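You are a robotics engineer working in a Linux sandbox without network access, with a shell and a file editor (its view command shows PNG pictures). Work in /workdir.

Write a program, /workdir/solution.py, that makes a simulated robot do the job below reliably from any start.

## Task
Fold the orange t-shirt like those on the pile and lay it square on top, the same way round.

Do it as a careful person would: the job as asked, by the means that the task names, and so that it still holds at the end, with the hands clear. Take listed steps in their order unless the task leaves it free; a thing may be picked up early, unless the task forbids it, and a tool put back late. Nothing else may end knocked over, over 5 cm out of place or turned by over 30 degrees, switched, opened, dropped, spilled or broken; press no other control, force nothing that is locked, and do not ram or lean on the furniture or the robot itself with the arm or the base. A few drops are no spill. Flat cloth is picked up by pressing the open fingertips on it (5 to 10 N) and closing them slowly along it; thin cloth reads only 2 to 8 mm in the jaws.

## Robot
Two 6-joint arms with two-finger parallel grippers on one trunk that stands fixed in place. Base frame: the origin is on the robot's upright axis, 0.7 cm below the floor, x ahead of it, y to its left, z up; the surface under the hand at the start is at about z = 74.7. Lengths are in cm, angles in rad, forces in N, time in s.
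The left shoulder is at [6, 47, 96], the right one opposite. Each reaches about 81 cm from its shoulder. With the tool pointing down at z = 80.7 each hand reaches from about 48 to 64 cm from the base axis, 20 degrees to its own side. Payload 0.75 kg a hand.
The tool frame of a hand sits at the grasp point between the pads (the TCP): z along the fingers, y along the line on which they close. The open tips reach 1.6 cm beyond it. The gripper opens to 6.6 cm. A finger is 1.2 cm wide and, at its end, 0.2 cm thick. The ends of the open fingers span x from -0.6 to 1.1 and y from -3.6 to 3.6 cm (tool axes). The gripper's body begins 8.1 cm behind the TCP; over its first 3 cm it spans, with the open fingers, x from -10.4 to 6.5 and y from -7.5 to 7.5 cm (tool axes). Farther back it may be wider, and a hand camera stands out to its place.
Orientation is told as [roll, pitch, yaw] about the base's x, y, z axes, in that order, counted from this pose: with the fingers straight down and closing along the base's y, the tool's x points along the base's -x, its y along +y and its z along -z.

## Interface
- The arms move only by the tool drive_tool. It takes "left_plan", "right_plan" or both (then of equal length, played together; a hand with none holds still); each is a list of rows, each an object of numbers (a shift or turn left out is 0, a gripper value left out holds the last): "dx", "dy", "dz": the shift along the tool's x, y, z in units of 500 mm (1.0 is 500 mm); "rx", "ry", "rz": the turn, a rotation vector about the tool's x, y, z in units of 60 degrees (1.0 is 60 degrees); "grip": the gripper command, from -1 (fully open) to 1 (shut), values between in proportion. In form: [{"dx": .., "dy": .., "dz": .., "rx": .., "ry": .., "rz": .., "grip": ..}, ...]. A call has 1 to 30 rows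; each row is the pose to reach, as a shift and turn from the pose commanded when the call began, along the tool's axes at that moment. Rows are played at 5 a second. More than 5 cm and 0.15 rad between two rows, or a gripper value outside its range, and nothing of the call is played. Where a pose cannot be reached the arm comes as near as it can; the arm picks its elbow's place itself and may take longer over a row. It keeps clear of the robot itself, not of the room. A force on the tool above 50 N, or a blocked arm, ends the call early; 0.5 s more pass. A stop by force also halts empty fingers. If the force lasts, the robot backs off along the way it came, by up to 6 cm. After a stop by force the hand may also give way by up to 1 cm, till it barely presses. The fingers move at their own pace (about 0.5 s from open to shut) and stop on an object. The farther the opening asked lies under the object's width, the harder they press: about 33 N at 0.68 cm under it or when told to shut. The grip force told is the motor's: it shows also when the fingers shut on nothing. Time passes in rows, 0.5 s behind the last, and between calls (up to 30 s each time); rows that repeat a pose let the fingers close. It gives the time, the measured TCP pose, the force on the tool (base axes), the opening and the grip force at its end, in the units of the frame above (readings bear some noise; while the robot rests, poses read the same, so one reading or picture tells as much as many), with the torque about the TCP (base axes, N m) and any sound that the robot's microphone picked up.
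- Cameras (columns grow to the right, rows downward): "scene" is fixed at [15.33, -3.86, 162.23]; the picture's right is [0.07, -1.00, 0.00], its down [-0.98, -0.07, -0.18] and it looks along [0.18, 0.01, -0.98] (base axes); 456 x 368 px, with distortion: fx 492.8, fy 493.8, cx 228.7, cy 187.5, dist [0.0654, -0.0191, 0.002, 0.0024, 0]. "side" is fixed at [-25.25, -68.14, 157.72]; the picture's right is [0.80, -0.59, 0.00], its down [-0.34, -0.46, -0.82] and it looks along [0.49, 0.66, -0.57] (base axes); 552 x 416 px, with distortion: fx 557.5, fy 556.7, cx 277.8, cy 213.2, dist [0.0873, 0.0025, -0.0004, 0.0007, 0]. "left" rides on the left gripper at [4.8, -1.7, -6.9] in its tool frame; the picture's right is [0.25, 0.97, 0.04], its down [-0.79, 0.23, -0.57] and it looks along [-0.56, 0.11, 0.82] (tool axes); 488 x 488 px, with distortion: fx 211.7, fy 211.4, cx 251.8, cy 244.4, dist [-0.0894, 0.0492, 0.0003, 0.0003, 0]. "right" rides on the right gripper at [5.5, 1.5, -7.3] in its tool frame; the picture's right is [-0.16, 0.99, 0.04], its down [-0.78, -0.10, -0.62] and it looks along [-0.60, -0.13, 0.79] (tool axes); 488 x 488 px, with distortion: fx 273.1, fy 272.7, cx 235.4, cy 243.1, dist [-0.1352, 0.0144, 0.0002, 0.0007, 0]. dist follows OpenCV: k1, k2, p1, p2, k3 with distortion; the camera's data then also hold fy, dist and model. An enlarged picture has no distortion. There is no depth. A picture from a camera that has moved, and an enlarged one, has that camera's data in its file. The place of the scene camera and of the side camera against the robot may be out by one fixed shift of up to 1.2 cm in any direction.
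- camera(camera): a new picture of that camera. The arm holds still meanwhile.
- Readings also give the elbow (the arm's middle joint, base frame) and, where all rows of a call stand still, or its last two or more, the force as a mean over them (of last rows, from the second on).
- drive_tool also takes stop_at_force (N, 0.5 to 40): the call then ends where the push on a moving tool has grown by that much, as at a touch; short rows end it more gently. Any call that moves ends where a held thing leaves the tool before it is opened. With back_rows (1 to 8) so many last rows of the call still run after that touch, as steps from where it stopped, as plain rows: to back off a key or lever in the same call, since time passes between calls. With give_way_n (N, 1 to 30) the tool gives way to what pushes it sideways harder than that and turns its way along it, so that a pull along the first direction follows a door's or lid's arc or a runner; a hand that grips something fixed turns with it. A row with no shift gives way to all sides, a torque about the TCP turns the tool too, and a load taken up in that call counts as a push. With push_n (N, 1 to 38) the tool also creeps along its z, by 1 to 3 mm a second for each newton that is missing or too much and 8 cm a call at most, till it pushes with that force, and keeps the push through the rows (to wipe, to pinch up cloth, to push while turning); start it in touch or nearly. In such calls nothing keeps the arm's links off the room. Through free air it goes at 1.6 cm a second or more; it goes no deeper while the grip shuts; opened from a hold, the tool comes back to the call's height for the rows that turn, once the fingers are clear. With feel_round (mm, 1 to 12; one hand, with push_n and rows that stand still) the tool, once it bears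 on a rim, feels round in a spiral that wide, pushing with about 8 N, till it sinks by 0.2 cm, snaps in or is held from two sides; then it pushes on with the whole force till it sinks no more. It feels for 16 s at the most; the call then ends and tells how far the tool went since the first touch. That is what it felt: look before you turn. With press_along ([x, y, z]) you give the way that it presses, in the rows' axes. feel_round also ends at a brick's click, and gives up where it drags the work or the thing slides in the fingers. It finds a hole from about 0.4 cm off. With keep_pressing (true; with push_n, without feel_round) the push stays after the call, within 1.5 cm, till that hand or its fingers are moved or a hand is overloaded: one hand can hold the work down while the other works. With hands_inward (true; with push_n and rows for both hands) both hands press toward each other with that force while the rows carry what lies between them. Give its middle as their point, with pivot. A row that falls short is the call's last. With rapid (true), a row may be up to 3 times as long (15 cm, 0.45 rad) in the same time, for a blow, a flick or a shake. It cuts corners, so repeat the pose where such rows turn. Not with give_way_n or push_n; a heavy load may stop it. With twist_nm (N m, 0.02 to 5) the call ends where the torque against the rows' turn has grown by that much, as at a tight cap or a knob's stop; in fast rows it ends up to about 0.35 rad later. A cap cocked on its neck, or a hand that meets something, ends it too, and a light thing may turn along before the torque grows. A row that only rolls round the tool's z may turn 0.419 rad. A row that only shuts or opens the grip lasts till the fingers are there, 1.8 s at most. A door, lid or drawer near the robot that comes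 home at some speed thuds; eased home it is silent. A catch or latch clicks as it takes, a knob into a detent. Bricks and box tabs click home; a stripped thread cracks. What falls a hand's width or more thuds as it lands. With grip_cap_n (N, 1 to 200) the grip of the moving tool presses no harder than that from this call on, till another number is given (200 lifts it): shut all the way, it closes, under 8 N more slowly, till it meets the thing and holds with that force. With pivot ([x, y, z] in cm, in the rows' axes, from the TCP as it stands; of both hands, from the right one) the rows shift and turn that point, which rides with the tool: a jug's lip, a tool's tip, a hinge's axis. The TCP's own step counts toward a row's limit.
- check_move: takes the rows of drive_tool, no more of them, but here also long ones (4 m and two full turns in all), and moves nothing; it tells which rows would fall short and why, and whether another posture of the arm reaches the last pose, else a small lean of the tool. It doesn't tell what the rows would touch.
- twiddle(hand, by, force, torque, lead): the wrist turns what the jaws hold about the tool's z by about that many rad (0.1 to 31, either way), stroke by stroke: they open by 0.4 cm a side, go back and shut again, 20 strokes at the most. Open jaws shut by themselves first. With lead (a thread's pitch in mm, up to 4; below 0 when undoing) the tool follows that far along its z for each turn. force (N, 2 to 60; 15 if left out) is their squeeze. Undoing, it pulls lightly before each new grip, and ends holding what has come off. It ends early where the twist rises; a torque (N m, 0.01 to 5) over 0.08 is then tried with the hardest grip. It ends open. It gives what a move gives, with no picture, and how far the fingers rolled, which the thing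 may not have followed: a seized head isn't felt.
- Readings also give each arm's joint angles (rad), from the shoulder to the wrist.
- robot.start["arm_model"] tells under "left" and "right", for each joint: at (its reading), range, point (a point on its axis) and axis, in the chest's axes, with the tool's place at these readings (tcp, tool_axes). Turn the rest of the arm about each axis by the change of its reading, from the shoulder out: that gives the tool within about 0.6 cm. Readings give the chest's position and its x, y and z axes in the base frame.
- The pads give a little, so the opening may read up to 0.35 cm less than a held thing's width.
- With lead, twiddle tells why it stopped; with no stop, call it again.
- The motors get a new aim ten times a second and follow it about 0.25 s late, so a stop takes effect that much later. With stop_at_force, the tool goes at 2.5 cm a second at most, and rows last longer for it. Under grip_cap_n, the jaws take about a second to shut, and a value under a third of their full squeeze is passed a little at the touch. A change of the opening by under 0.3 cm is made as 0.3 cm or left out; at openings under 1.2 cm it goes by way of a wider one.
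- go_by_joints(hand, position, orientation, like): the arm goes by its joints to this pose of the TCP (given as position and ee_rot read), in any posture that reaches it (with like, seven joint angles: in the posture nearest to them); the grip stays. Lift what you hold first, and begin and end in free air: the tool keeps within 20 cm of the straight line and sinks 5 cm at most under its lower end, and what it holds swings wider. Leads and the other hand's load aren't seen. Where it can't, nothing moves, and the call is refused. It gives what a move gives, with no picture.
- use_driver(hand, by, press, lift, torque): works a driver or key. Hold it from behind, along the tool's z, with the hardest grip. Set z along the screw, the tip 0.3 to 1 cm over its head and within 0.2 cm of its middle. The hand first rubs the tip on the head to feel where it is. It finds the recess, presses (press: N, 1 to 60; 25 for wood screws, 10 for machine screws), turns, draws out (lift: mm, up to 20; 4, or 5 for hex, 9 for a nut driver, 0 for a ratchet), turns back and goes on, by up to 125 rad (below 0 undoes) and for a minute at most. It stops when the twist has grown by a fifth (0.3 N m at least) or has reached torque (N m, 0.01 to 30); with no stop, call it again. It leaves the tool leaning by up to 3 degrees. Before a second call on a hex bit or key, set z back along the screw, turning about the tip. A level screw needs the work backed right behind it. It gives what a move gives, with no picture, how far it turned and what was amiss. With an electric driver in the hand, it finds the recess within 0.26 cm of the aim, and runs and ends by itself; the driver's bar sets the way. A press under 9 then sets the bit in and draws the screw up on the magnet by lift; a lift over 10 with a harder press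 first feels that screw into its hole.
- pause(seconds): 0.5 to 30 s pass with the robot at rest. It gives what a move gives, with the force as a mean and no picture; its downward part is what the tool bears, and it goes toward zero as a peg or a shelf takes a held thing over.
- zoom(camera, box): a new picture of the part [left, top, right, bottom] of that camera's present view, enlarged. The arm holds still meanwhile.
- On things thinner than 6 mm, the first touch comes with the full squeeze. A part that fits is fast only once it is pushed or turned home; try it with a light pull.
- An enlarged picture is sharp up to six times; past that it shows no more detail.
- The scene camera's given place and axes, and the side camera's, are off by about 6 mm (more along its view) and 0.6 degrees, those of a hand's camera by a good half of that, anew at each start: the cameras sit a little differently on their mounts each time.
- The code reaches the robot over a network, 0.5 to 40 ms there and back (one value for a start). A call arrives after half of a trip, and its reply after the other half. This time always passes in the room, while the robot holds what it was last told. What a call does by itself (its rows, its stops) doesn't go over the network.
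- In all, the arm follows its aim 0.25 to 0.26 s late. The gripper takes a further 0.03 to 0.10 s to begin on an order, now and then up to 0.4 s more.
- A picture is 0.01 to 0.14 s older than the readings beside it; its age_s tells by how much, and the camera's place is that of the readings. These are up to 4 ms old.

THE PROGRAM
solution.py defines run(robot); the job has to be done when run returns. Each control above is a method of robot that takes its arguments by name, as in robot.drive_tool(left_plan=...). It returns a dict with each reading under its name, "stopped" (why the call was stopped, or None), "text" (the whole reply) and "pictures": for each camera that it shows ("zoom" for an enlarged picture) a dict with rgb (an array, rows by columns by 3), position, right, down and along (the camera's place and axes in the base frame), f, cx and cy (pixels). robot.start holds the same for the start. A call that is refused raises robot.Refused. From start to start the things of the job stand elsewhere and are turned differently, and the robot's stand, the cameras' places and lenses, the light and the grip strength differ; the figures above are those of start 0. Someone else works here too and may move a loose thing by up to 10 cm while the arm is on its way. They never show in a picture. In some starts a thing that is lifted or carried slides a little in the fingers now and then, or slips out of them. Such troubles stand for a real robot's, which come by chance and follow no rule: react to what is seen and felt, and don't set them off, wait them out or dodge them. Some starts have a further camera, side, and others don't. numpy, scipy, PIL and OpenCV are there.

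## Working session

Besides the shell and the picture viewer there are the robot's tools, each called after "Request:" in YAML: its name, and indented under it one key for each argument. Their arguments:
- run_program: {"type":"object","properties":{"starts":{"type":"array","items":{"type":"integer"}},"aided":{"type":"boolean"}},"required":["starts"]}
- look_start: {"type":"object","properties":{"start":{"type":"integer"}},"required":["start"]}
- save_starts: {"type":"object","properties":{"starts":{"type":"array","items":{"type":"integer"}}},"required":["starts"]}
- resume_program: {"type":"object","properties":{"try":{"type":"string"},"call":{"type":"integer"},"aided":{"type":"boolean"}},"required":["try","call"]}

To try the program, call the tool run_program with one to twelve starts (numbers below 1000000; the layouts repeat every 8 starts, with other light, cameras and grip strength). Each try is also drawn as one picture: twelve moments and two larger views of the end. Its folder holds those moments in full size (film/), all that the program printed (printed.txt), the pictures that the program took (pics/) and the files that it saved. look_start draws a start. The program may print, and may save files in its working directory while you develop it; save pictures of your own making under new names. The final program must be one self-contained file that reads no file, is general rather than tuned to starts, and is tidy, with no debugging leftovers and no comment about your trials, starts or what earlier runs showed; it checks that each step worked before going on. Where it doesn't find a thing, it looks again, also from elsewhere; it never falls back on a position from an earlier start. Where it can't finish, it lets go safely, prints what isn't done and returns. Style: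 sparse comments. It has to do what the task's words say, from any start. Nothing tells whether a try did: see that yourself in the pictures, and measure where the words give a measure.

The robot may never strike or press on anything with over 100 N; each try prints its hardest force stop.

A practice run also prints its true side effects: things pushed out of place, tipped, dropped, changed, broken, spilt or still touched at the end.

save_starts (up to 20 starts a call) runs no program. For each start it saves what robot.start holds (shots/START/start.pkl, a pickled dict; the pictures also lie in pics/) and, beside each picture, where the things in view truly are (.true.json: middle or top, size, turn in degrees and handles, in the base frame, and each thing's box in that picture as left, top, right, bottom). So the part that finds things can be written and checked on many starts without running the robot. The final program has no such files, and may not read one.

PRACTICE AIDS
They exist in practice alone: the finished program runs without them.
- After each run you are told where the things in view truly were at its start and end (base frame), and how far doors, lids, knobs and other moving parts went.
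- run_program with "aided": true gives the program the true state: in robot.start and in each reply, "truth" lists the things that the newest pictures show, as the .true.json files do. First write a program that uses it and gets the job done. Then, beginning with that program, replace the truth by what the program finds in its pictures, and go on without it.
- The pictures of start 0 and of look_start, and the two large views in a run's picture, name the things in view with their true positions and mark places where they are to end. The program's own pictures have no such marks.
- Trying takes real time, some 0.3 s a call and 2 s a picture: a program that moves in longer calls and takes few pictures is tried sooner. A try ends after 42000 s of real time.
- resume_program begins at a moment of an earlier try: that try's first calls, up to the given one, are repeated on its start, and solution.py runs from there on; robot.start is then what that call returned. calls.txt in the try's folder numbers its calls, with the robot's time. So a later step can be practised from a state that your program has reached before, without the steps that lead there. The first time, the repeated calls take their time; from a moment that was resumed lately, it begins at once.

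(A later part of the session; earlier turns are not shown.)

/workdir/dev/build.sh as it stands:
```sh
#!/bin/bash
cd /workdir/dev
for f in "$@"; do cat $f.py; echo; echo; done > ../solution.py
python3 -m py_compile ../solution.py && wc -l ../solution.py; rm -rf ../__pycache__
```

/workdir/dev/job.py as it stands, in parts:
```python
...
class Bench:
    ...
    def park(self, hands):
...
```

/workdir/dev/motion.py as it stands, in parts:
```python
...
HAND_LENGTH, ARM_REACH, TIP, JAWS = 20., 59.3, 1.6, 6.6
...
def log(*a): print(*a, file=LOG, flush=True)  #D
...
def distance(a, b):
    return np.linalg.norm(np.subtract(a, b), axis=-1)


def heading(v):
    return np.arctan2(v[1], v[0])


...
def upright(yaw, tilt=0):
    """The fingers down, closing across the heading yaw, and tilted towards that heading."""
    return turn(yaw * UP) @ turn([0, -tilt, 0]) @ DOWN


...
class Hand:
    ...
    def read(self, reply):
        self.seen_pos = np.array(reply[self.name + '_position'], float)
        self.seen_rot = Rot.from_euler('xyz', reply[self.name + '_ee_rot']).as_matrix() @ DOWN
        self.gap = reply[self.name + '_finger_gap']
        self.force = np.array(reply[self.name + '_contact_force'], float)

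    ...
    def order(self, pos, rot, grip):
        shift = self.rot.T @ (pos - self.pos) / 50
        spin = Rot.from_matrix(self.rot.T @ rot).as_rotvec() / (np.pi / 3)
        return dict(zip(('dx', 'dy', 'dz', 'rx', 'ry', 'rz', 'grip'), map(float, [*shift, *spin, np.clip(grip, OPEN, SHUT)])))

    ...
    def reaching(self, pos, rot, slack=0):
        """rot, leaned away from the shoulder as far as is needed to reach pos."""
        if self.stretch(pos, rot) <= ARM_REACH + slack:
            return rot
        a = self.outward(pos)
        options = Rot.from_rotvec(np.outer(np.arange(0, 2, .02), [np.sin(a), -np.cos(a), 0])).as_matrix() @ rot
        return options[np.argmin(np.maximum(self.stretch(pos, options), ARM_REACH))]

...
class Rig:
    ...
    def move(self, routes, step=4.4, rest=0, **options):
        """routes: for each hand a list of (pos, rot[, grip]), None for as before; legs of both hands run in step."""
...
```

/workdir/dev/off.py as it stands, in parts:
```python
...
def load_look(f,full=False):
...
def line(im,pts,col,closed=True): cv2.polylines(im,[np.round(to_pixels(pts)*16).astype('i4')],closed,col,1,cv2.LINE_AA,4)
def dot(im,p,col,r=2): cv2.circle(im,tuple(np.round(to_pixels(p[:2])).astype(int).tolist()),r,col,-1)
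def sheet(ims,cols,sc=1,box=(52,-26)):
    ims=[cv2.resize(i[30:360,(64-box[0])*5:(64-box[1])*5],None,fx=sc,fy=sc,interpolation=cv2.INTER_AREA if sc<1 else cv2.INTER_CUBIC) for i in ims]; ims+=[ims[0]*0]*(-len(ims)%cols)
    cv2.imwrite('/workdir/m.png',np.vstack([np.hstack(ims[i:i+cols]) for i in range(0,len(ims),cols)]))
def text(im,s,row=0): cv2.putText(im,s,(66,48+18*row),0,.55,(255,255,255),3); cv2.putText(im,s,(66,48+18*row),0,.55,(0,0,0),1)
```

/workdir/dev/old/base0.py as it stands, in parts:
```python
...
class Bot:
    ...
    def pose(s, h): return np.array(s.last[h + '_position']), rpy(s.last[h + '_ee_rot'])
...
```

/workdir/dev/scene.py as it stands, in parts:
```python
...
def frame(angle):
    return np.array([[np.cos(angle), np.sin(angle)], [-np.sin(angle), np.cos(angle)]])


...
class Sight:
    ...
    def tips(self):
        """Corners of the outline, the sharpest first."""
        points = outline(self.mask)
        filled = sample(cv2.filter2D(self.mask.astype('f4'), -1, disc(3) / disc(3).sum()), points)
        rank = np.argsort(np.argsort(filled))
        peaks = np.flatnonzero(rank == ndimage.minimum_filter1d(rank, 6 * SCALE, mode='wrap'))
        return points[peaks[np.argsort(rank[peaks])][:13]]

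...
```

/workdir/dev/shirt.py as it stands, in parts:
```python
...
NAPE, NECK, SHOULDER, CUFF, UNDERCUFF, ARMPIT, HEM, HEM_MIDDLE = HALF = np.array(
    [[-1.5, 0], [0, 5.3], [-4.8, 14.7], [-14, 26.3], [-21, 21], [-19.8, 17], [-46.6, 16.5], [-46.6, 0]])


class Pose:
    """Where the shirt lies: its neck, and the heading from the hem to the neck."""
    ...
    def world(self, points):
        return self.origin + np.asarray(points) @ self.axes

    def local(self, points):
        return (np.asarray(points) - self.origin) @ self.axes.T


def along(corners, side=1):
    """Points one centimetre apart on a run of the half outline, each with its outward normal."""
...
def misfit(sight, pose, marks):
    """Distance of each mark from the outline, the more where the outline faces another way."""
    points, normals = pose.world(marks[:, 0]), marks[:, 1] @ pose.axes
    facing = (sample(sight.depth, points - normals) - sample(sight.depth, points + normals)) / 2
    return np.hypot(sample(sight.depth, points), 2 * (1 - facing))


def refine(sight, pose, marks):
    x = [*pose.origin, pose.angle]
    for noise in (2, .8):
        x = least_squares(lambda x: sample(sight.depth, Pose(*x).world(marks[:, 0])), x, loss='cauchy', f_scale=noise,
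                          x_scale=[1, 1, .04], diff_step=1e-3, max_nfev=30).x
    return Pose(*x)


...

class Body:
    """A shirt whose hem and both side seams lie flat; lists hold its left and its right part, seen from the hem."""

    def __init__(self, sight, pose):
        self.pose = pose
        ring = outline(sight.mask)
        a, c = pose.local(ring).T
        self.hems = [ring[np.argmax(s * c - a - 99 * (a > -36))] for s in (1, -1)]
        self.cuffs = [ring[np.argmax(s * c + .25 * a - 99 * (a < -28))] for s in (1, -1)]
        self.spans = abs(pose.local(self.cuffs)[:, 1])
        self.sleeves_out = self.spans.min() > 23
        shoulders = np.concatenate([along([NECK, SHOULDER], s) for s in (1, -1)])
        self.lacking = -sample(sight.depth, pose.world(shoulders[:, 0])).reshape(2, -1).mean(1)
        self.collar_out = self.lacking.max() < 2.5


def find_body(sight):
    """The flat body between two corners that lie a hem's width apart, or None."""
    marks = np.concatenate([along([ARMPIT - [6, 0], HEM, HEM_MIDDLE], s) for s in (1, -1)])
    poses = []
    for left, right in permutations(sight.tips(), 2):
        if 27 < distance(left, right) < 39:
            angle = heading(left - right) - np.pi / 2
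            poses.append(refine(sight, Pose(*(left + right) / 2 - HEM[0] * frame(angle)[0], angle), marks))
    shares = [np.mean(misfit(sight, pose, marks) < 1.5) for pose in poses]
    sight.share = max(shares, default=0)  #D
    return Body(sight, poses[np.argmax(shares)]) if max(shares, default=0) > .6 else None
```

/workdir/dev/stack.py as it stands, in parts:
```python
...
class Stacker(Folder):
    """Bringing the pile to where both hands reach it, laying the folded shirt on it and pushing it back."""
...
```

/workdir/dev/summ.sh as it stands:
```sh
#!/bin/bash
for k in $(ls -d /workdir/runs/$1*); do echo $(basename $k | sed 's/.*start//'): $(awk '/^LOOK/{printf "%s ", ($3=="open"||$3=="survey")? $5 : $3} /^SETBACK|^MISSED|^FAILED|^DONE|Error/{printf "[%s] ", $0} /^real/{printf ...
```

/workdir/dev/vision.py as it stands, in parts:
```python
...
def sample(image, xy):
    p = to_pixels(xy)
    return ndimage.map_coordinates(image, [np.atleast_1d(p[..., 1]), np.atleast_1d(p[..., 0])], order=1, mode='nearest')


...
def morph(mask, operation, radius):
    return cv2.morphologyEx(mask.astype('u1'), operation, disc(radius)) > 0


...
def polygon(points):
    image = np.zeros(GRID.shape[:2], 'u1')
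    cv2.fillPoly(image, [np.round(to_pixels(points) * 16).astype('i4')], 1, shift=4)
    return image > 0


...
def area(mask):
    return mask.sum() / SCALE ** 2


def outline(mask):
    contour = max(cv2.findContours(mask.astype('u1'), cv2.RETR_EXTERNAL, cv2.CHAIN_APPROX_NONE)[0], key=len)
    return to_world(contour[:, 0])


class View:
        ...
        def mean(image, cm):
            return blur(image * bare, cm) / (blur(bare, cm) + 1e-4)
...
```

View /workdir/m.png

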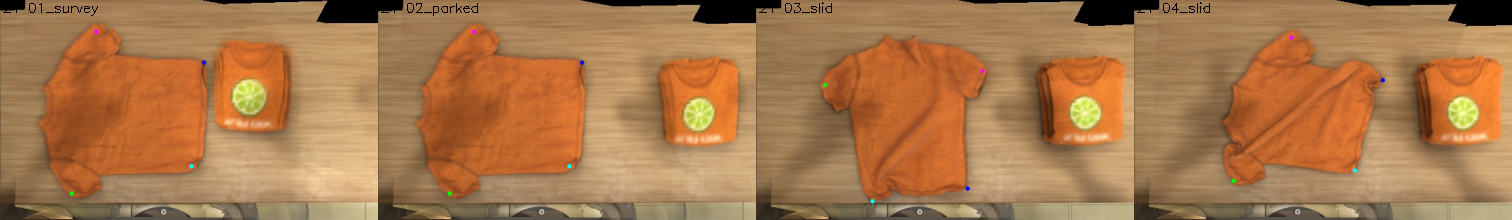

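```bash
cd /workdir/dev; ./summ.sh 028; cat > pairs.py <<'EOF'
exec(open('/workdir/dev/off.py').read())
import re
ims=[]
for d in sorted(glob.glob(f'/workdir/runs/{sys.argv[1]}_start*')):
    k=d.split('start')[1]; L=open(d+'/log.txt').read().split('\nLOOK ')[1:]
    def draw(blk):
        n,tag=blk.split()[:2]; im=cv2.imread('%s/look%02d_%s.jpg'%(d,int(n),tag))
        for h,x,y,a in re.findall(r'^pinch (\w+) \[ *(\S+) +(\S+?) *\] (\S+)',blk,re.M):
            p=np.array([float(x),float(y)]); c=(255,0,0) if h=='left' else (255,255,0); dot(im,p,c,4); line(im,np.array([p,p-5*frame(np.radians(float(a)))[0]]),c)
        text(im,f'{k} {n} {tag} {blk.split()[3]}')
        m=re.search(r'^DO (.*)',blk,re.M)
        if m: text(im,m.group(1)[:34],1)
        return im
    for i,blk in enumerate(L[:-1]):
        if re.search(sys.argv[2],blk,re.M):
            nxt=next((b for b in L[i+1:] if not re.search(os.environ.get('SKIP','trail'),b.split()[1])),None)
            if nxt: ims+=[draw(blk),draw(nxt)]
a,b=(int(v) for v in os.environ.get('R','0,999').split(','))
print(len(ims)//2); sheet(ims[2*a:2*b],int(sys.argv[4]),float(sys.argv[3]),tuple(int(v) for v in os.environ.get('YY','52,-22').split(',')))
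EOF
python3 pairs.py 028 '^SIDES.*True\)' .42 10
```

```text
32: 300 628 trail 1028 trail 1031 trail 848 trail 1112 trail 919 trail 998 trail 571 trail 870 trail 955 [FAILED out of time] 61min
33: 364 543 trail 1294 trail 1052 trail 1024 trail 991 trail 1044 trail 1087 trail 1147 trail 1125 trail 1117 [FAILED out of time] 60min
34: 319 604 trail 1076 trail 970 trail 1029 trail 1030 1201 laid near [SETBACK the shirt does not lie flat] 951 855 trail 960 1198 trail 1016 1301 trail 1115 [FAILED out of time] 64min
35: 276 394 trail 358 [SETBACK the cloth is out of reach] 361 506 trail 938 trail 1000 1016 trail 1133 1290 1369 laid near [MISSED] near [SETBACK the cloth is out of reach] 1189 trail 991 trail 1058 [FAILED out of time] 61min
36: 328 395 trail 1326 trail 865 trail 1140 1119 trail 1122 1165 trail 951 1149 1013 trail 996 trail 1005 [FAILED out of time] 64min
37: 308 554 trail 984 trail 954 trail 1006 trail 1057 trail 1164 trail 1130 trail 1026 trail 1047 1179 trail 954 [FAILED out of time] 64min
38: 273 542 747 trail 989 trail 1116 trail 991 trail 993 trail 916 trail 1255 trail 964 trail 1077 trail 1118 [FAILED out of time] 65min
39: 260 542 trail 396 trail 918 trail 1047 trail 1083 trail 887 trail 1182 trail 976 trail 774 trail 601 trail 1209 [FAILED out of time] 61min
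40: 294 679 trail 982 1615 laid near far [SETBACK the sides are not folded to width] 743 714 trail 1071 trail 987 trail 1141 [SETBACK an arm could not follow] 1407 1424 laid near [MISSED] near [MISSED] near [SETBACK a hand has no hold of the cloth] 1145 [FAILED out of time] 64min
41: 372 584 trail 1213 1435 1354 laid near [SETBACK the shirt does not lie flat] 1021 658 trail 543 trail 1068 trail 1060 trail 1094 trail 1027 trail 1114 [FAILED out of time] 63min
43: 229 449 trail 1211 trail 1121 trail 1004 trail 820 trail 473 trail 367 trail 555 trail 456 trail 320 trail 334 trail 1041 trail 1102 [FAILED out of time] 62min
46: 271 506 trail 1059 1049 1128 trail 1098 1267 laid near [SETBACK the shirt does not lie flat] 988 580 trail 1093 trail 1052 trail 874 1300 [FAILED out of time] 61min
27
```

View /workdir/m.png

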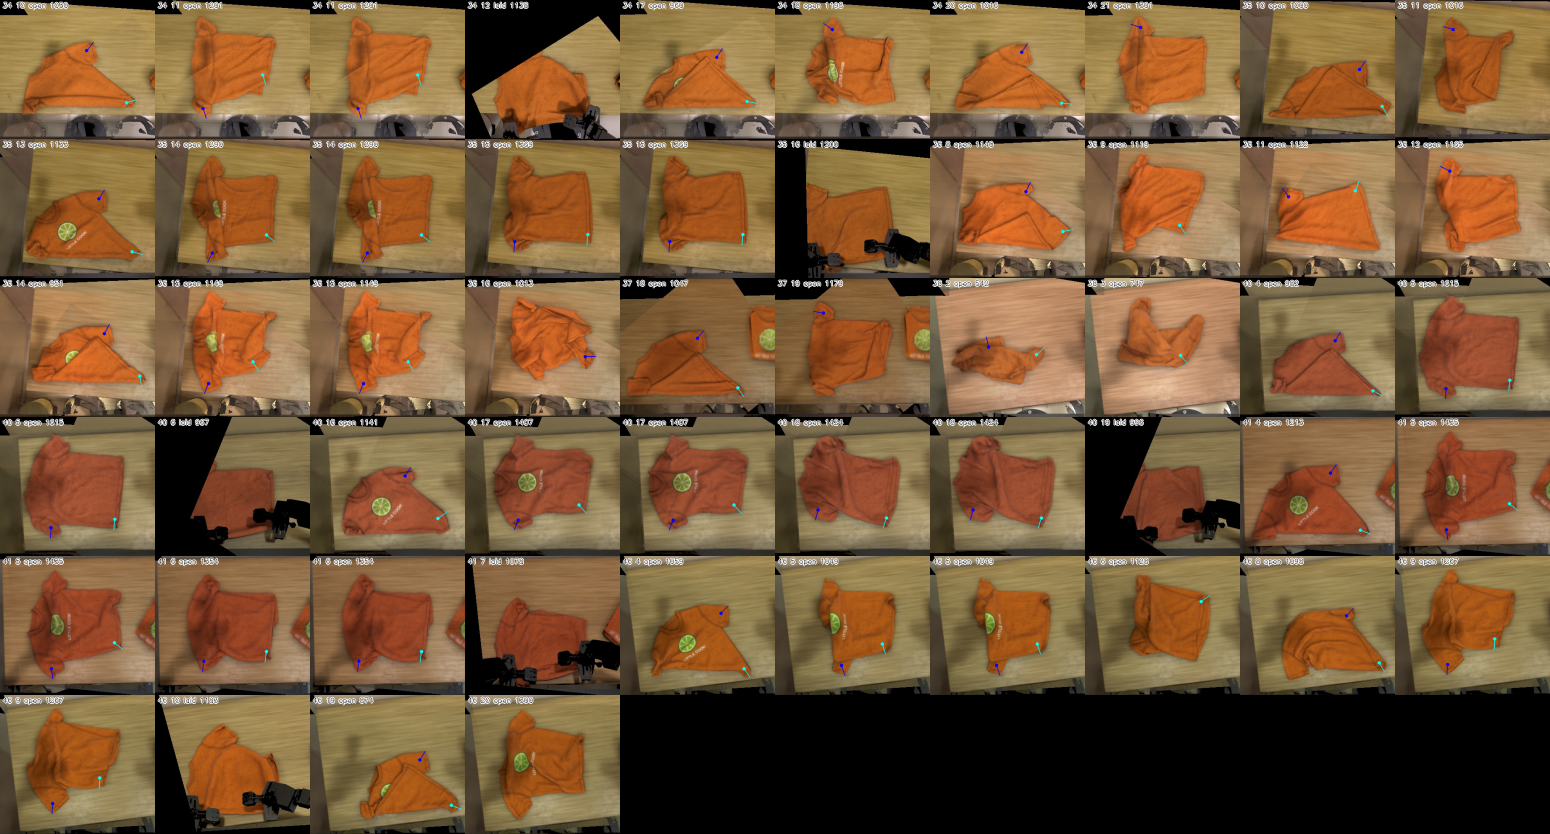

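```bash
cd /workdir/dev; cp shirt.py old/shirt_v2.py; cp job.py old/job_v2.py; cp main.py old/main_v2.py; cp stack.py old/stack_v2.py; python3 - <<'EOF'
s=open('shirt.py').read(); s=s[:s.index('class Body:')]
s+='''class Body:
    """A shirt whose hem and side seams lie flat; lists hold its left and its right part, seen from the hem."""

    def __init__(self, sight, pose, marks):
        self.pose = pose
        ring = outline(sight.mask)
        a, c = pose.local(ring).T
        self.hems = [ring[np.argmax(s * c - a - 99 * (a > -36))] for s in (1, -1)]
        self.cuffs = [ring[np.argmax(s * c + .25 * a - 99 * (a < -28))] for s in (1, -1)]
        self.spans = abs(pose.local(self.cuffs)[:, 1])
        shoulders = np.concatenate([along([NECK, SHOULDER], s) for s in (1, -1)])
        self.lacking = -sample(sight.depth, pose.world(shoulders[:, 0])).reshape(2, -1).mean(1)
        self.surplus = area(sight.mask & ~morph(polygon(pose.world(WHOLE)), cv2.MORPH_DILATE, 2))
        self.fit = np.mean(misfit(sight, pose, marks) < 1.8) - self.surplus / 200


def find_body(sight):
    """The flat body between two corners that lie a hem's width apart, or None."""
    marks = np.concatenate([along([ARMPIT - [6, 0], HEM, HEM_MIDDLE], s) for s in (1, -1)])
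    bodies = []
    for left, right in permutations(sight.tips(), 2):
        if 26 < distance(left, right) < 39:
            angle = heading(left - right) - np.pi / 2
            bodies.append(Body(sight, refine(sight, Pose(*(left + right) / 2 - HEM[0] * frame(angle)[0], angle), marks), marks))
    return max((body for body in bodies if body.fit > .55), key=lambda body: body.fit, default=None)
'''
s=s.replace("""[-46.6, 0]])
""","""[-46.6, 0]])
WHOLE = np.vstack([HALF, HALF[::-1] * [1, -1]])
""")
open('shirt.py','w').write(s)
EOF
cat > t_body.py <<'EOF'
exec(open('/workdir/dev/off.py').read())
out=[]
for f in sorted(sum((glob.glob(f'/workdir/runs/{r}*/look*.pkl') for r in sys.argv[1].split(',')),[])):
    if not any(t in f for t in('open','spread','relay')): continue
    try: s,d=load_look(f)
    except Exception as e: print(f,e); continue
    if s.area<750: continue
    b=find_body(s)
    if b:
        im=d['im']; line(im,b.pose.world(WHOLE),(255,255,255)); [dot(im,p,(0,255,0),3) for p in b.cuffs+b.hems]
        T=np.array(d['tee']['own_corners'])[:2,:2]; [dot(im,p,(255,0,0),4) for p in T]
        e=min(distance(T,b.hems).max(),distance(T[::-1],b.hems).max())
        text(im,f.split('start')[1][:2]+' '+f.split('look')[1][:2]+' %.2f %d e%.0f'%(b.fit,b.surplus,e)); text(im,'%.0f %.0f  %.1f %.1f'%(*b.spans,*b.lacking),1); out.append((b.fit,im,e,b.surplus))
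out.sort(key=lambda o:-o[0]); print(len(out),[(round(float(o[0]),2),round(o[2]),round(o[3])) for o in out]); sheet([o[1] for o in out[int(sys.argv[2]):int(sys.argv[3])]],9,.46,tuple(int(v) for v in os.environ.get('YY','52,-22').split(',')))
EOF
python3 t_body.py 028 12 48
```

```text
78 [(1.0, 1, 0), (0.97, 32, 0), (0.97, 2, 0), (0.96, 4, 6), (0.93, 2, 9), (0.92, 2, 0), (0.9, 5, 0), (0.9, 4, 14), (0.9, 6, 13), (0.89, 4, 21), (0.89, 6, 11), (0.86, 7, 27), (0.85, 1, 2), (0.85, 31, 0), (0.85, 3, 1), (0.82, 4, 0), (0.82, 16, 0), (0.82, 7, 33), (0.81, 1, 0), (0.79, 32, 13), (0.77, 7, 35), (0.77, 2, 12), (0.75, 10, 36), (0.74, 35, 3), (0.74, 3, 0), (0.74, 8, 33), (0.73, 6, 35), (0.73, 6, 32), (0.73, 3, 0), (0.71, 8, 37), (0.7, 5, 51), (0.69, 6, 16), (0.69, 32, 8), (0.69, 10, 24), (0.69, 8, 0), (0.69, 15, 0), (0.69, 38, 9), (0.68, 8, 39), (0.68, 8, 1), (0.68, 28, 10), (0.68, 5, 32), (0.68, 6, 32), (0.67, 7, 35), (0.67, 33, 23), (0.66, 31, 8), (0.66, 43, 8), (0.66, 13, 4), (0.65, 7, 45), (0.65, 3, 0), (0.65, 43, 0), (0.65, 18, 0), (0.65, 3, 0), (0.64, 35, 0), (0.64, 7, 0), (0.63, 43, 0), (0.63, 9, 12), (0.62, 7, 0), (0.62, 38, 0), (0.62, 5, 0), (0.61, 34, 10), (0.61, 20, 14), (0.6, 17, 23), (0.6, 3, 10), (0.6, 0, 8), (0.59, 42, 0), (0.59, 35, 20), (0.58, 31, 24), (0.58, 39, 0), (0.58, 14, 0), (0.58, 14, 3), (0.57, 1, 26), (0.57, 13, 19), (0.56, 44, 4), (0.56, 46, 8), (0.56, 27, 21), (0.55, 15, 0), (0.55, 16, 14), (0.55, 40, 20)]
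```

View /workdir/m.png

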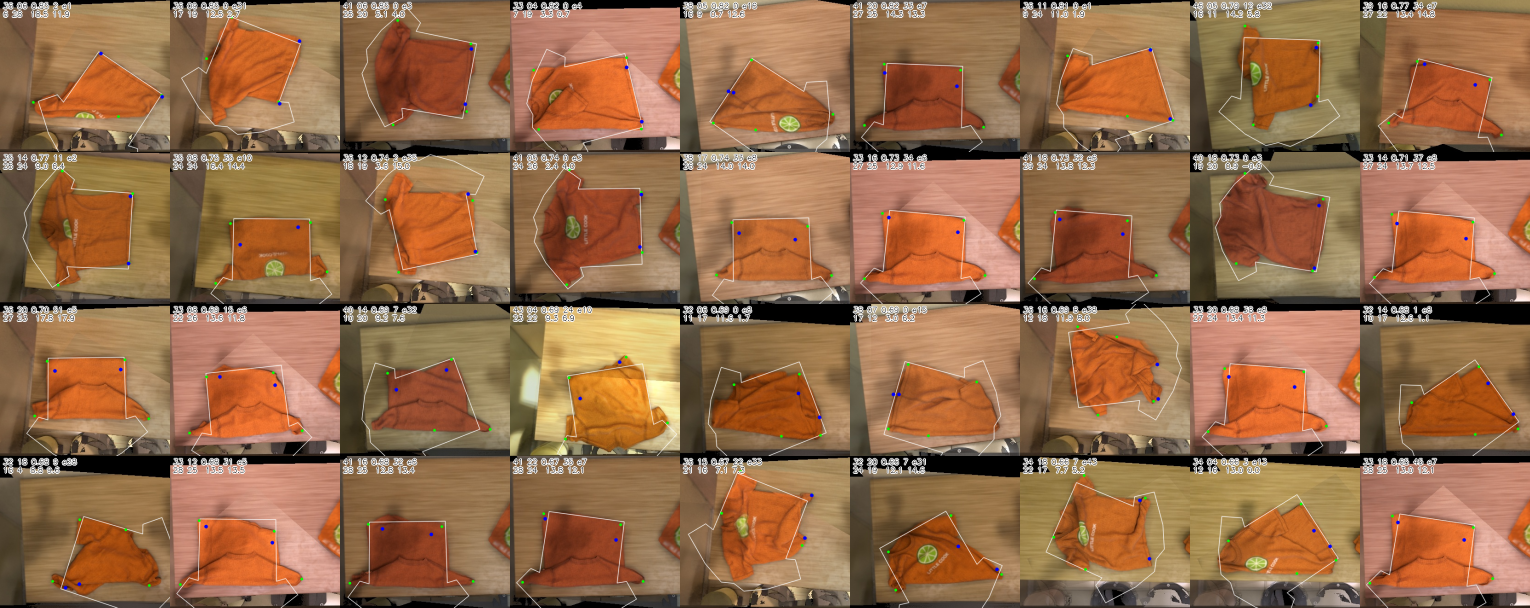

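```bash
cd /workdir/dev; cat > exp9.py <<'EOF'
def main(robot):
    job = Stacker(robot); job.park(job.hands); L = job.left
    for y, yaw, tilt in ((14, -1.57, 0), (14, -1.57, .3), (5, -1.57, .5), (-13, -.5, .35), (25, 0, 0), (-3, 0, 0)):
        job.rig.move({L: [((34, y, 88), upright(yaw, tilt))]})
        for h in (0, 2, 5, 22):
            xs = np.arange(30, 14, -1.)
            rows = [L.order(np.array([x, y, 73.9 + TIP + h]), L.reaching(np.array([x, y, 73.9 + TIP + h]), upright(yaw, tilt)), 1) for x in xs]
            r = robot.check_move(left_plan=rows)
            log('CHECK', y, yaw, tilt, h, r['text'][:260].replace('\n', ' '))
EOF
./build.sh motion vision scene shirt job unfold fold stack shim exp9
```

```text
1334 ../solution.py
```

Request:
resume_program:
  try: "007_start21"
  call: 188
  aided: true

```text
start 21: the program ran to its end; ended at 226 s after 33 calls; force stops 0; side effects: none; picture: runs/034_start21/film.png
truly, at the start (base frame, cm): orange t-shirt middle [46.9, 9.9, 76.9], its own corners (two of the hem, then the upper outer ends) [[41.6, 13.6, 74.0], [47.7, 13.1, 75.9], [52.3, 3.9, 73.9], [41.3, 17.0, 73.9]], the middle of its top edge [58.8, 10.7, 74.0], 20% lying open; folded orange t-shirt middle [53.8, -19.8, 78.7]; folded orange t-shirt middle [53.7, -20.4, 76.7]; folded orange t-shirt middle [54.3, -19.7, 74.8]
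truly, at the end (base frame, cm): orange t-shirt middle [47.1, 18.2, 74.4], its own corners (two of the hem, then the upper outer ends) [[62.2, -6.3, 75.3], [32.6, -2.6, 74.0], [24.7, 31.6, 75.8], [71.0, 24.5, 74.6]], the middle of its top edge [48.7, 38.8, 74.2], 89% lying open; folded orange t-shirt middle [54.0, -20.0, 78.8]; folded orange t-shirt middle [53.7, -20.4, 76.7]; folded orange t-shirt middle [54.3, -19.7, 74.8]
```

```bash
cd /workdir/dev; grep -E "CHECK|Error" ../runs/034*/log.txt | cut -c1-240
```

```text
CHECK 14 -1.57 0 0 left hand would fall short: row 6, 7, 8, 9, 10, 11, 12, 13, 14, 15, 16 (row 6: the arm would meet the robot's body; short by 0.4 cm and 0.0 rad; no clear posture reaches the last pose from here)
CHECK 14 -1.57 0 2 left hand would fall short: row 8, 9, 10, 11, 12, 13, 14, 15, 16 (row 8: the arm would meet the robot's body; short by 0.7 cm and 0.0 rad; no clear posture reaches the last pose from here)
CHECK 14 -1.57 0 5 left hand would fall short: row 9, 10, 11, 12, 13, 14, 15, 16 (row 9: the arm would meet the robot's body; short by 1.2 cm and 0.0 rad; no clear posture reaches the last pose from here)
CHECK 14 -1.57 0 22 every row is in reach
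CHECK 14 -1.57 0.3 0 left hand would fall short: row 6, 7, 8, 9, 10, 11, 12, 13, 14, 15, 16 (row 6: the arm would meet the robot's body; short by 0.4 cm and 0.0 rad; no clear posture reaches the last pose from here)
CHECK 14 -1.57 0.3 2 left hand would fall short: row 8, 9, 10, 11, 12, 13, 14, 15, 16 (row 8: the arm would meet the robot's body; short by 0.7 cm and 0.0 rad; no clear posture reaches the last pose from here)
CHECK 14 -1.57 0.3 5 left hand would fall short: row 8, 9, 10, 11, 12, 13, 14, 15, 16 (row 8: the arm would meet the robot's body; short by 0.5 cm and 0.0 rad; no clear posture reaches the last pose from here)
CHECK 14 -1.57 0.3 22 every row is in reach
CHECK 5 -1.57 0.5 0 left hand would fall short: row 6, 7, 8, 9, 10, 11, 12, 13, 14, 15, 16 (row 6: the arm would meet the robot's body; short by 0.4 cm and 0.0 rad; no clear posture reaches the last pose from here)
CHECK 5 -1.57 0.5 2 left hand would fall short: row 7, 8, 9, 10, 11, 12, 13, 14, 15, 16 (row 7: the arm would meet the robot's body; short by 1.3 cm and 0.0 rad; no clear posture reaches the last pose from here)
CHECK 5 -1.57 0.5 5 left hand would fall short: row 8, 9, 10, 11, 12, 13, 14, 15, 16 (row 8: the arm would meet the robot's body; short by 0.6 cm and 0.0 rad; no clear posture reaches the last pose from here)
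CHECK 5 -1.57 0.5 22 every row is in reach
CHECK -13 -0.5 0.35 0 left hand would fall short: row 5, 6, 7, 8, 9, 10, 11, 12, 13, 14, 15, 16 (row 5: the arm would meet the robot's body; short by 0.4 cm and 0.0 rad; no clear posture reaches the last pose from here)
CHECK -13 -0.5 0.35 2 left hand would fall short: row 5, 6, 7, 8, 9, 10, 11, 12, 13, 14, 15, 16 (row 5: the arm would meet the robot's body; short by 0.4 cm and 0.0 rad; no clear posture reaches the last pose from here)
CHECK -13 -0.5 0.35 5 left hand would fall short: row 8, 9, 10, 11, 12, 13, 14, 15, 16 (row 8: the arm would meet the robot's body; short by 0.8 cm and 0.0 rad; no clear posture reaches the last pose from here)
CHECK -13 -0.5 0.35 22 every row is in reach
CHECK 25 0 0 0 left hand would fall short: row 8, 9, 10, 11, 12, 13, 14, 15, 16 (row 8: the arm would meet the robot's body; short by 1.1 cm and 0.0 rad; no clear posture reaches the last pose from here)
CHECK 25 0 0 2 left hand would fall short: row 11, 12, 13, 14, 15, 16 (row 11: the arm would meet the robot's body; short by 0.6 cm and 0.0 rad; no clear posture reaches the last pose from here)
CHECK 25 0 0 5 left hand would fall short: row 12, 13, 14, 15, 16 (row 12: the arm would meet the robot's body; short by 0.6 cm and 0.0 rad; no clear posture reaches the last pose from here)
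CHECK 25 0 0 22 every row is in reach
CHECK -3 0 0 0 left hand would fall short: row 8, 9, 10, 11, 12, 13, 14, 15, 16 (row 8: the arm would meet the robot's body; short by 1.1 cm and 0.0 rad; no clear posture reaches the last pose from here)
CHECK -3 0 0 2 left hand would fall short: row 11, 12, 13, 14, 15, 16 (row 11: the arm would meet the robot's body; short by 0.6 cm and 0.0 rad; no clear posture reaches the last pose from here)
CHECK -3 0 0 5 left hand would fall short: row 12, 13, 14, 15, 16 (row 12: the arm would meet the robot's body; short by 0.6 cm and 0.0 rad; no clear posture reaches the last pose from here)
CHECK -3 0 0 22 every row is in reach
```

View /workdir/start0/pics/000_side.png

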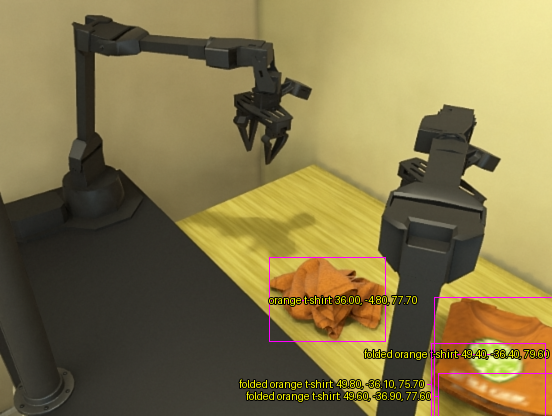

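```bash
cd /workdir/runs; for k in 35 40; do grep -B12 -E "^MISSED" 028_start$k/log.txt | cut -c1-170 | head -28; done; echo; cat 028*/log.txt | grep "push_n': 6" | awk '{for(i=1;i<=NF;i++) if($i=="gap") print $(i+1)}' | sort -n | tr '\n' ' '
```

```text
 slabs [[47.0, -44.6], [46.4, -44.6], [47.1, -45.1]]
half [32.72 40.69] 103.99850373502547 near [8.6 8.6 8.8 8.7 8.7 8.5 8.3 7.9 7.4 7.2 7.1 6.5 6.2] fit 1.0 False
pinch left [56.54 33.22] -166 [  0.   0. -76.]
pinch right [55.54 -0.  ] -166 [ -0. -37.  55.]
  l t411.8 (4s) cmd [58.8 33.8 79.3] err [-0.4 -0.1 -0.5] F [ 0.3 -1.3  2.6] gap 4.77 
  r t411.8 (4s) cmd [56.6 -2.5 78.8] err [-0.5 -0.  -0.9] F [ 0.6 -0.1  2.4] gap 4.77 
  l t412.5 (3s) cmd [59.2 33.9 77. ] err [-0.9 -0.2 -0.9] F [-8.8  1.8  1.9] gap 4.77 
  r t412.5 (3s) cmd [57.1 -2.5 76.9] err [-1.  -0.3 -1.5] F [-9.9 -6.8  4.5] gap 4.77 
  l t413.3 (8s) cmd [59.7 34.  77.4] err [-0.8 -0.2 -1. ] F [-10.1   2.3   1.9] gap 4.77 
  r t413.3 (8s) cmd [57.6 -2.3 77.5] err [-0.9 -0.2 -1.5] F [-11.   -8.1   2.9] gap 4.77 
  l t415.8 (30s) cmd [57.5 33.4 77.4] err [ 0.3  0.4 -1.6] F [ 9.4 -1.6  6.6] gap 0.29 {'push_n': 6}
  r t415.8 (30s) cmd [55.7 -0.9 77.5] err [ 0.9 -0.3 -2.1] F [-8.3 -9.4  6.1] gap 0.00 {'push_n': 6}
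MISSED
 slabs [[49.4, -36.4], [49.6, -36.9], [49.8, -36.1]]
half [36.64 40.43] 97.08649317021191 near [8.3 8.4 8.3 8.3 8.2 8.  7.8 7.4 7.  6.5 6.2 7.3 7.8] fit 0.803030303030303 False
pinch left [59.29 30.15] -173 [  0.   0. -83.]
pinch right [54.32 -0.4 ] -173 [  0. -33.  65.]
  l t492.3 (3s) cmd [61.6 30.4 80. ] err [-0.5 -0.1 -0.4] F [-5.4  2.1  1.6] gap 4.51 
  r t492.3 (3s) cmd [55.8 -2.6 79.6] err [-0.5 -0.1 -0.8] F [0.7 2.7 2.3] gap 4.59 
  l t493.0 (3s) cmd [62.  30.5 77.6] err [-0.9 -0.1 -0.7] F [-13.7   4.3   2.7] gap 4.51 
  r t493.0 (3s) cmd [56.3 -2.5 77.5] err [-1.  -0.4 -0.9] F [-17.2 -13.6   9.9] gap 4.56 
  l t493.9 (6s) cmd [62.5 30.5 77.9] err [-0.8 -0.2 -0.9] F [-15.9   4.9   1.2] gap 4.51 
  r t493.9 (6s) cmd [56.8 -2.3 77.7] err [-0.8 -0.4 -1.1] F [-16.5 -12.1   7.5] gap 4.56 
  l t496.4 (24s) cmd [60.2 30.3 77.9] err [ 0.3  0.3 -1.5] F [ 8.  -1.1  7. ] gap 0.24 {'push_n': 6}
  r t496.4 (24s) cmd [54.8 -1.3 77.7] err [ 0.9 -0.7 -1.1] F [-2.7 -4.6  6.1] gap 0.00 {'push_n': 6}
MISSED
--
 slabs [[49.4, -36.4], [49.6, -36.9], [49.8, -36.1]]
half [37.04 40.73] 97.28997238178874 near [8.2 8.3 8.3 8.2 8.2 8.1 7.9 7.7 7.1 6.8 6.7 7.7 8.3] fit 0.9090909090909091 False
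pinch left [58.83 30.41] -173 [  0.   0. -83.]
pinch right [54.57 -0.89] -173 [  0. -33.  64.]
  l t515.8 (3s) cmd [61.1 30.7 80. ] err [-0.2  0.  -0.7] F [-2.2 -0.2  2.2] gap 4.51 
  r t515.8 (3s) cmd [56.  -3.1 79.6] err [-0.4 -0.1 -0.3] F [2.2 1.7 2.9] gap 4.56 
  l t516.5 (2s) cmd [61.3 30.7 77.9] err [-0.5  0.1 -0.8] F [-4.6  2.4  1.9] gap 4.51 
  r t516.5 (2s) cmd [56.4 -3.1 77.1] err [-0.8 -0.2 -0.5] F [-19.4 -14.   12.1] gap 4.48 
  l t517.3 (5s) cmd [61.6 30.6 78. ] err [-0.6  0.1 -1.1] F [-13.7   3.8   2.1] gap 4.51 
  r t517.3 (5s) cmd [56.8 -2.9 77.3] err [-0.7 -0.3 -0.7] F [-17.4 -13.7  10.5] gap 4.51 
  l t520.0 (22s) cmd [59.3 30.3 78. ] err [ 0.5  0.3 -1.6] F [10.9 -2.6  7.6] gap 0.35 {'push_n': 6}
  r t520.0 (22s) cmd [54.8 -1.9 77.3] err [ 1.8 -1.6 -0.9] F [ 6.3 -0.9  4.7] gap 0.00 {'push_n': 6}
MISSED

0.00 0.00 0.00 0.00 0.16 0.18 0.19 0.19 0.20 0.20 0.21 0.22 0.22 0.22 0.22 0.22 0.22 0.22 0.22 0.23 0.23 0.23 0.23 0.24 0.24 0.24 0.24 0.24 0.24 0.24 0.25 0.25 0.25 0.25 0.25 0.25 0.25 0.26 0.26 0.26 0.26 0.26 0.26 0.26 0.26 0.26 0.26 0.26 0.26 0.26 0.27 0.27 0.27 0.27 0.27 0.27 0.27 0.27 0.27 0.27 0.29 0.29 0.29 0.29 0.29 0.29 0.29 0.29 0.29 0.29 0.29 0.29 0.29 0.29 0.29 0.29 0.29 0.29 0.29 0.30 0.30 0.30 0.30 0.30 0.30 0.30 0.30 0.30 0.30 0.30 0.30 0.30 0.30 0.30 0.30 0.30 0.30 0.30 0.30 0.30 0.30 0.30 0.30 0.30 0.30 0.31 0.31 0.31 0.31 0.31 0.31 0.32 0.32 0.32 0.32 0.32 0.32 0.32 0.32 0.32 0.32 0.32 0.32 0.32 0.33 0.33 0.33 0.33 0.33 0.33 0.33 0.34 0.34 0.34 0.34 0.34 0.34 0.34 0.34 0.34 0.34 0.34 0.34 0.34 0.35 0.35 0.35 0.35 0.35 0.35 0.35 0.35 0.35 0.35 0.35 0.36 0.36 0.36 0.36 0.36 0.36 0.36 0.36 0.36 0.36 0.36 0.36 0.37 0.37 0.37 0.37 0.38 0.38 0.38 0.38 0.38 0.38 0.38 0.39 0.39 0.39 0.40 0.40 0.40 0.40 0.40 0.40 0.40 0.40 0.40 0.40 0.41 0.41 0.41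 0.42 0.42 0.42 0.42 0.42 0.42 0.42 0.42 0.42 0.42 0.42 0.43 0.43 0.44 0.44 0.44 0.45 0.45 0.45 0.45 0.46 0.46 0.46 0.46 0.46 0.46 0.46 0.48 0.48 0.49 0.49 0.49 0.50 0.51 0.51 0.53 0.53 0.53 0.53 0.54 0.55 0.58 0.58 0.59 0.59 0.61 0.61 0.62 0.62 0.65 0.66 0.67 0.68 0.70 0.72 0.73 0.75 0.78 0.80 0.82 0.86 0.86 0.87 5.51 
```

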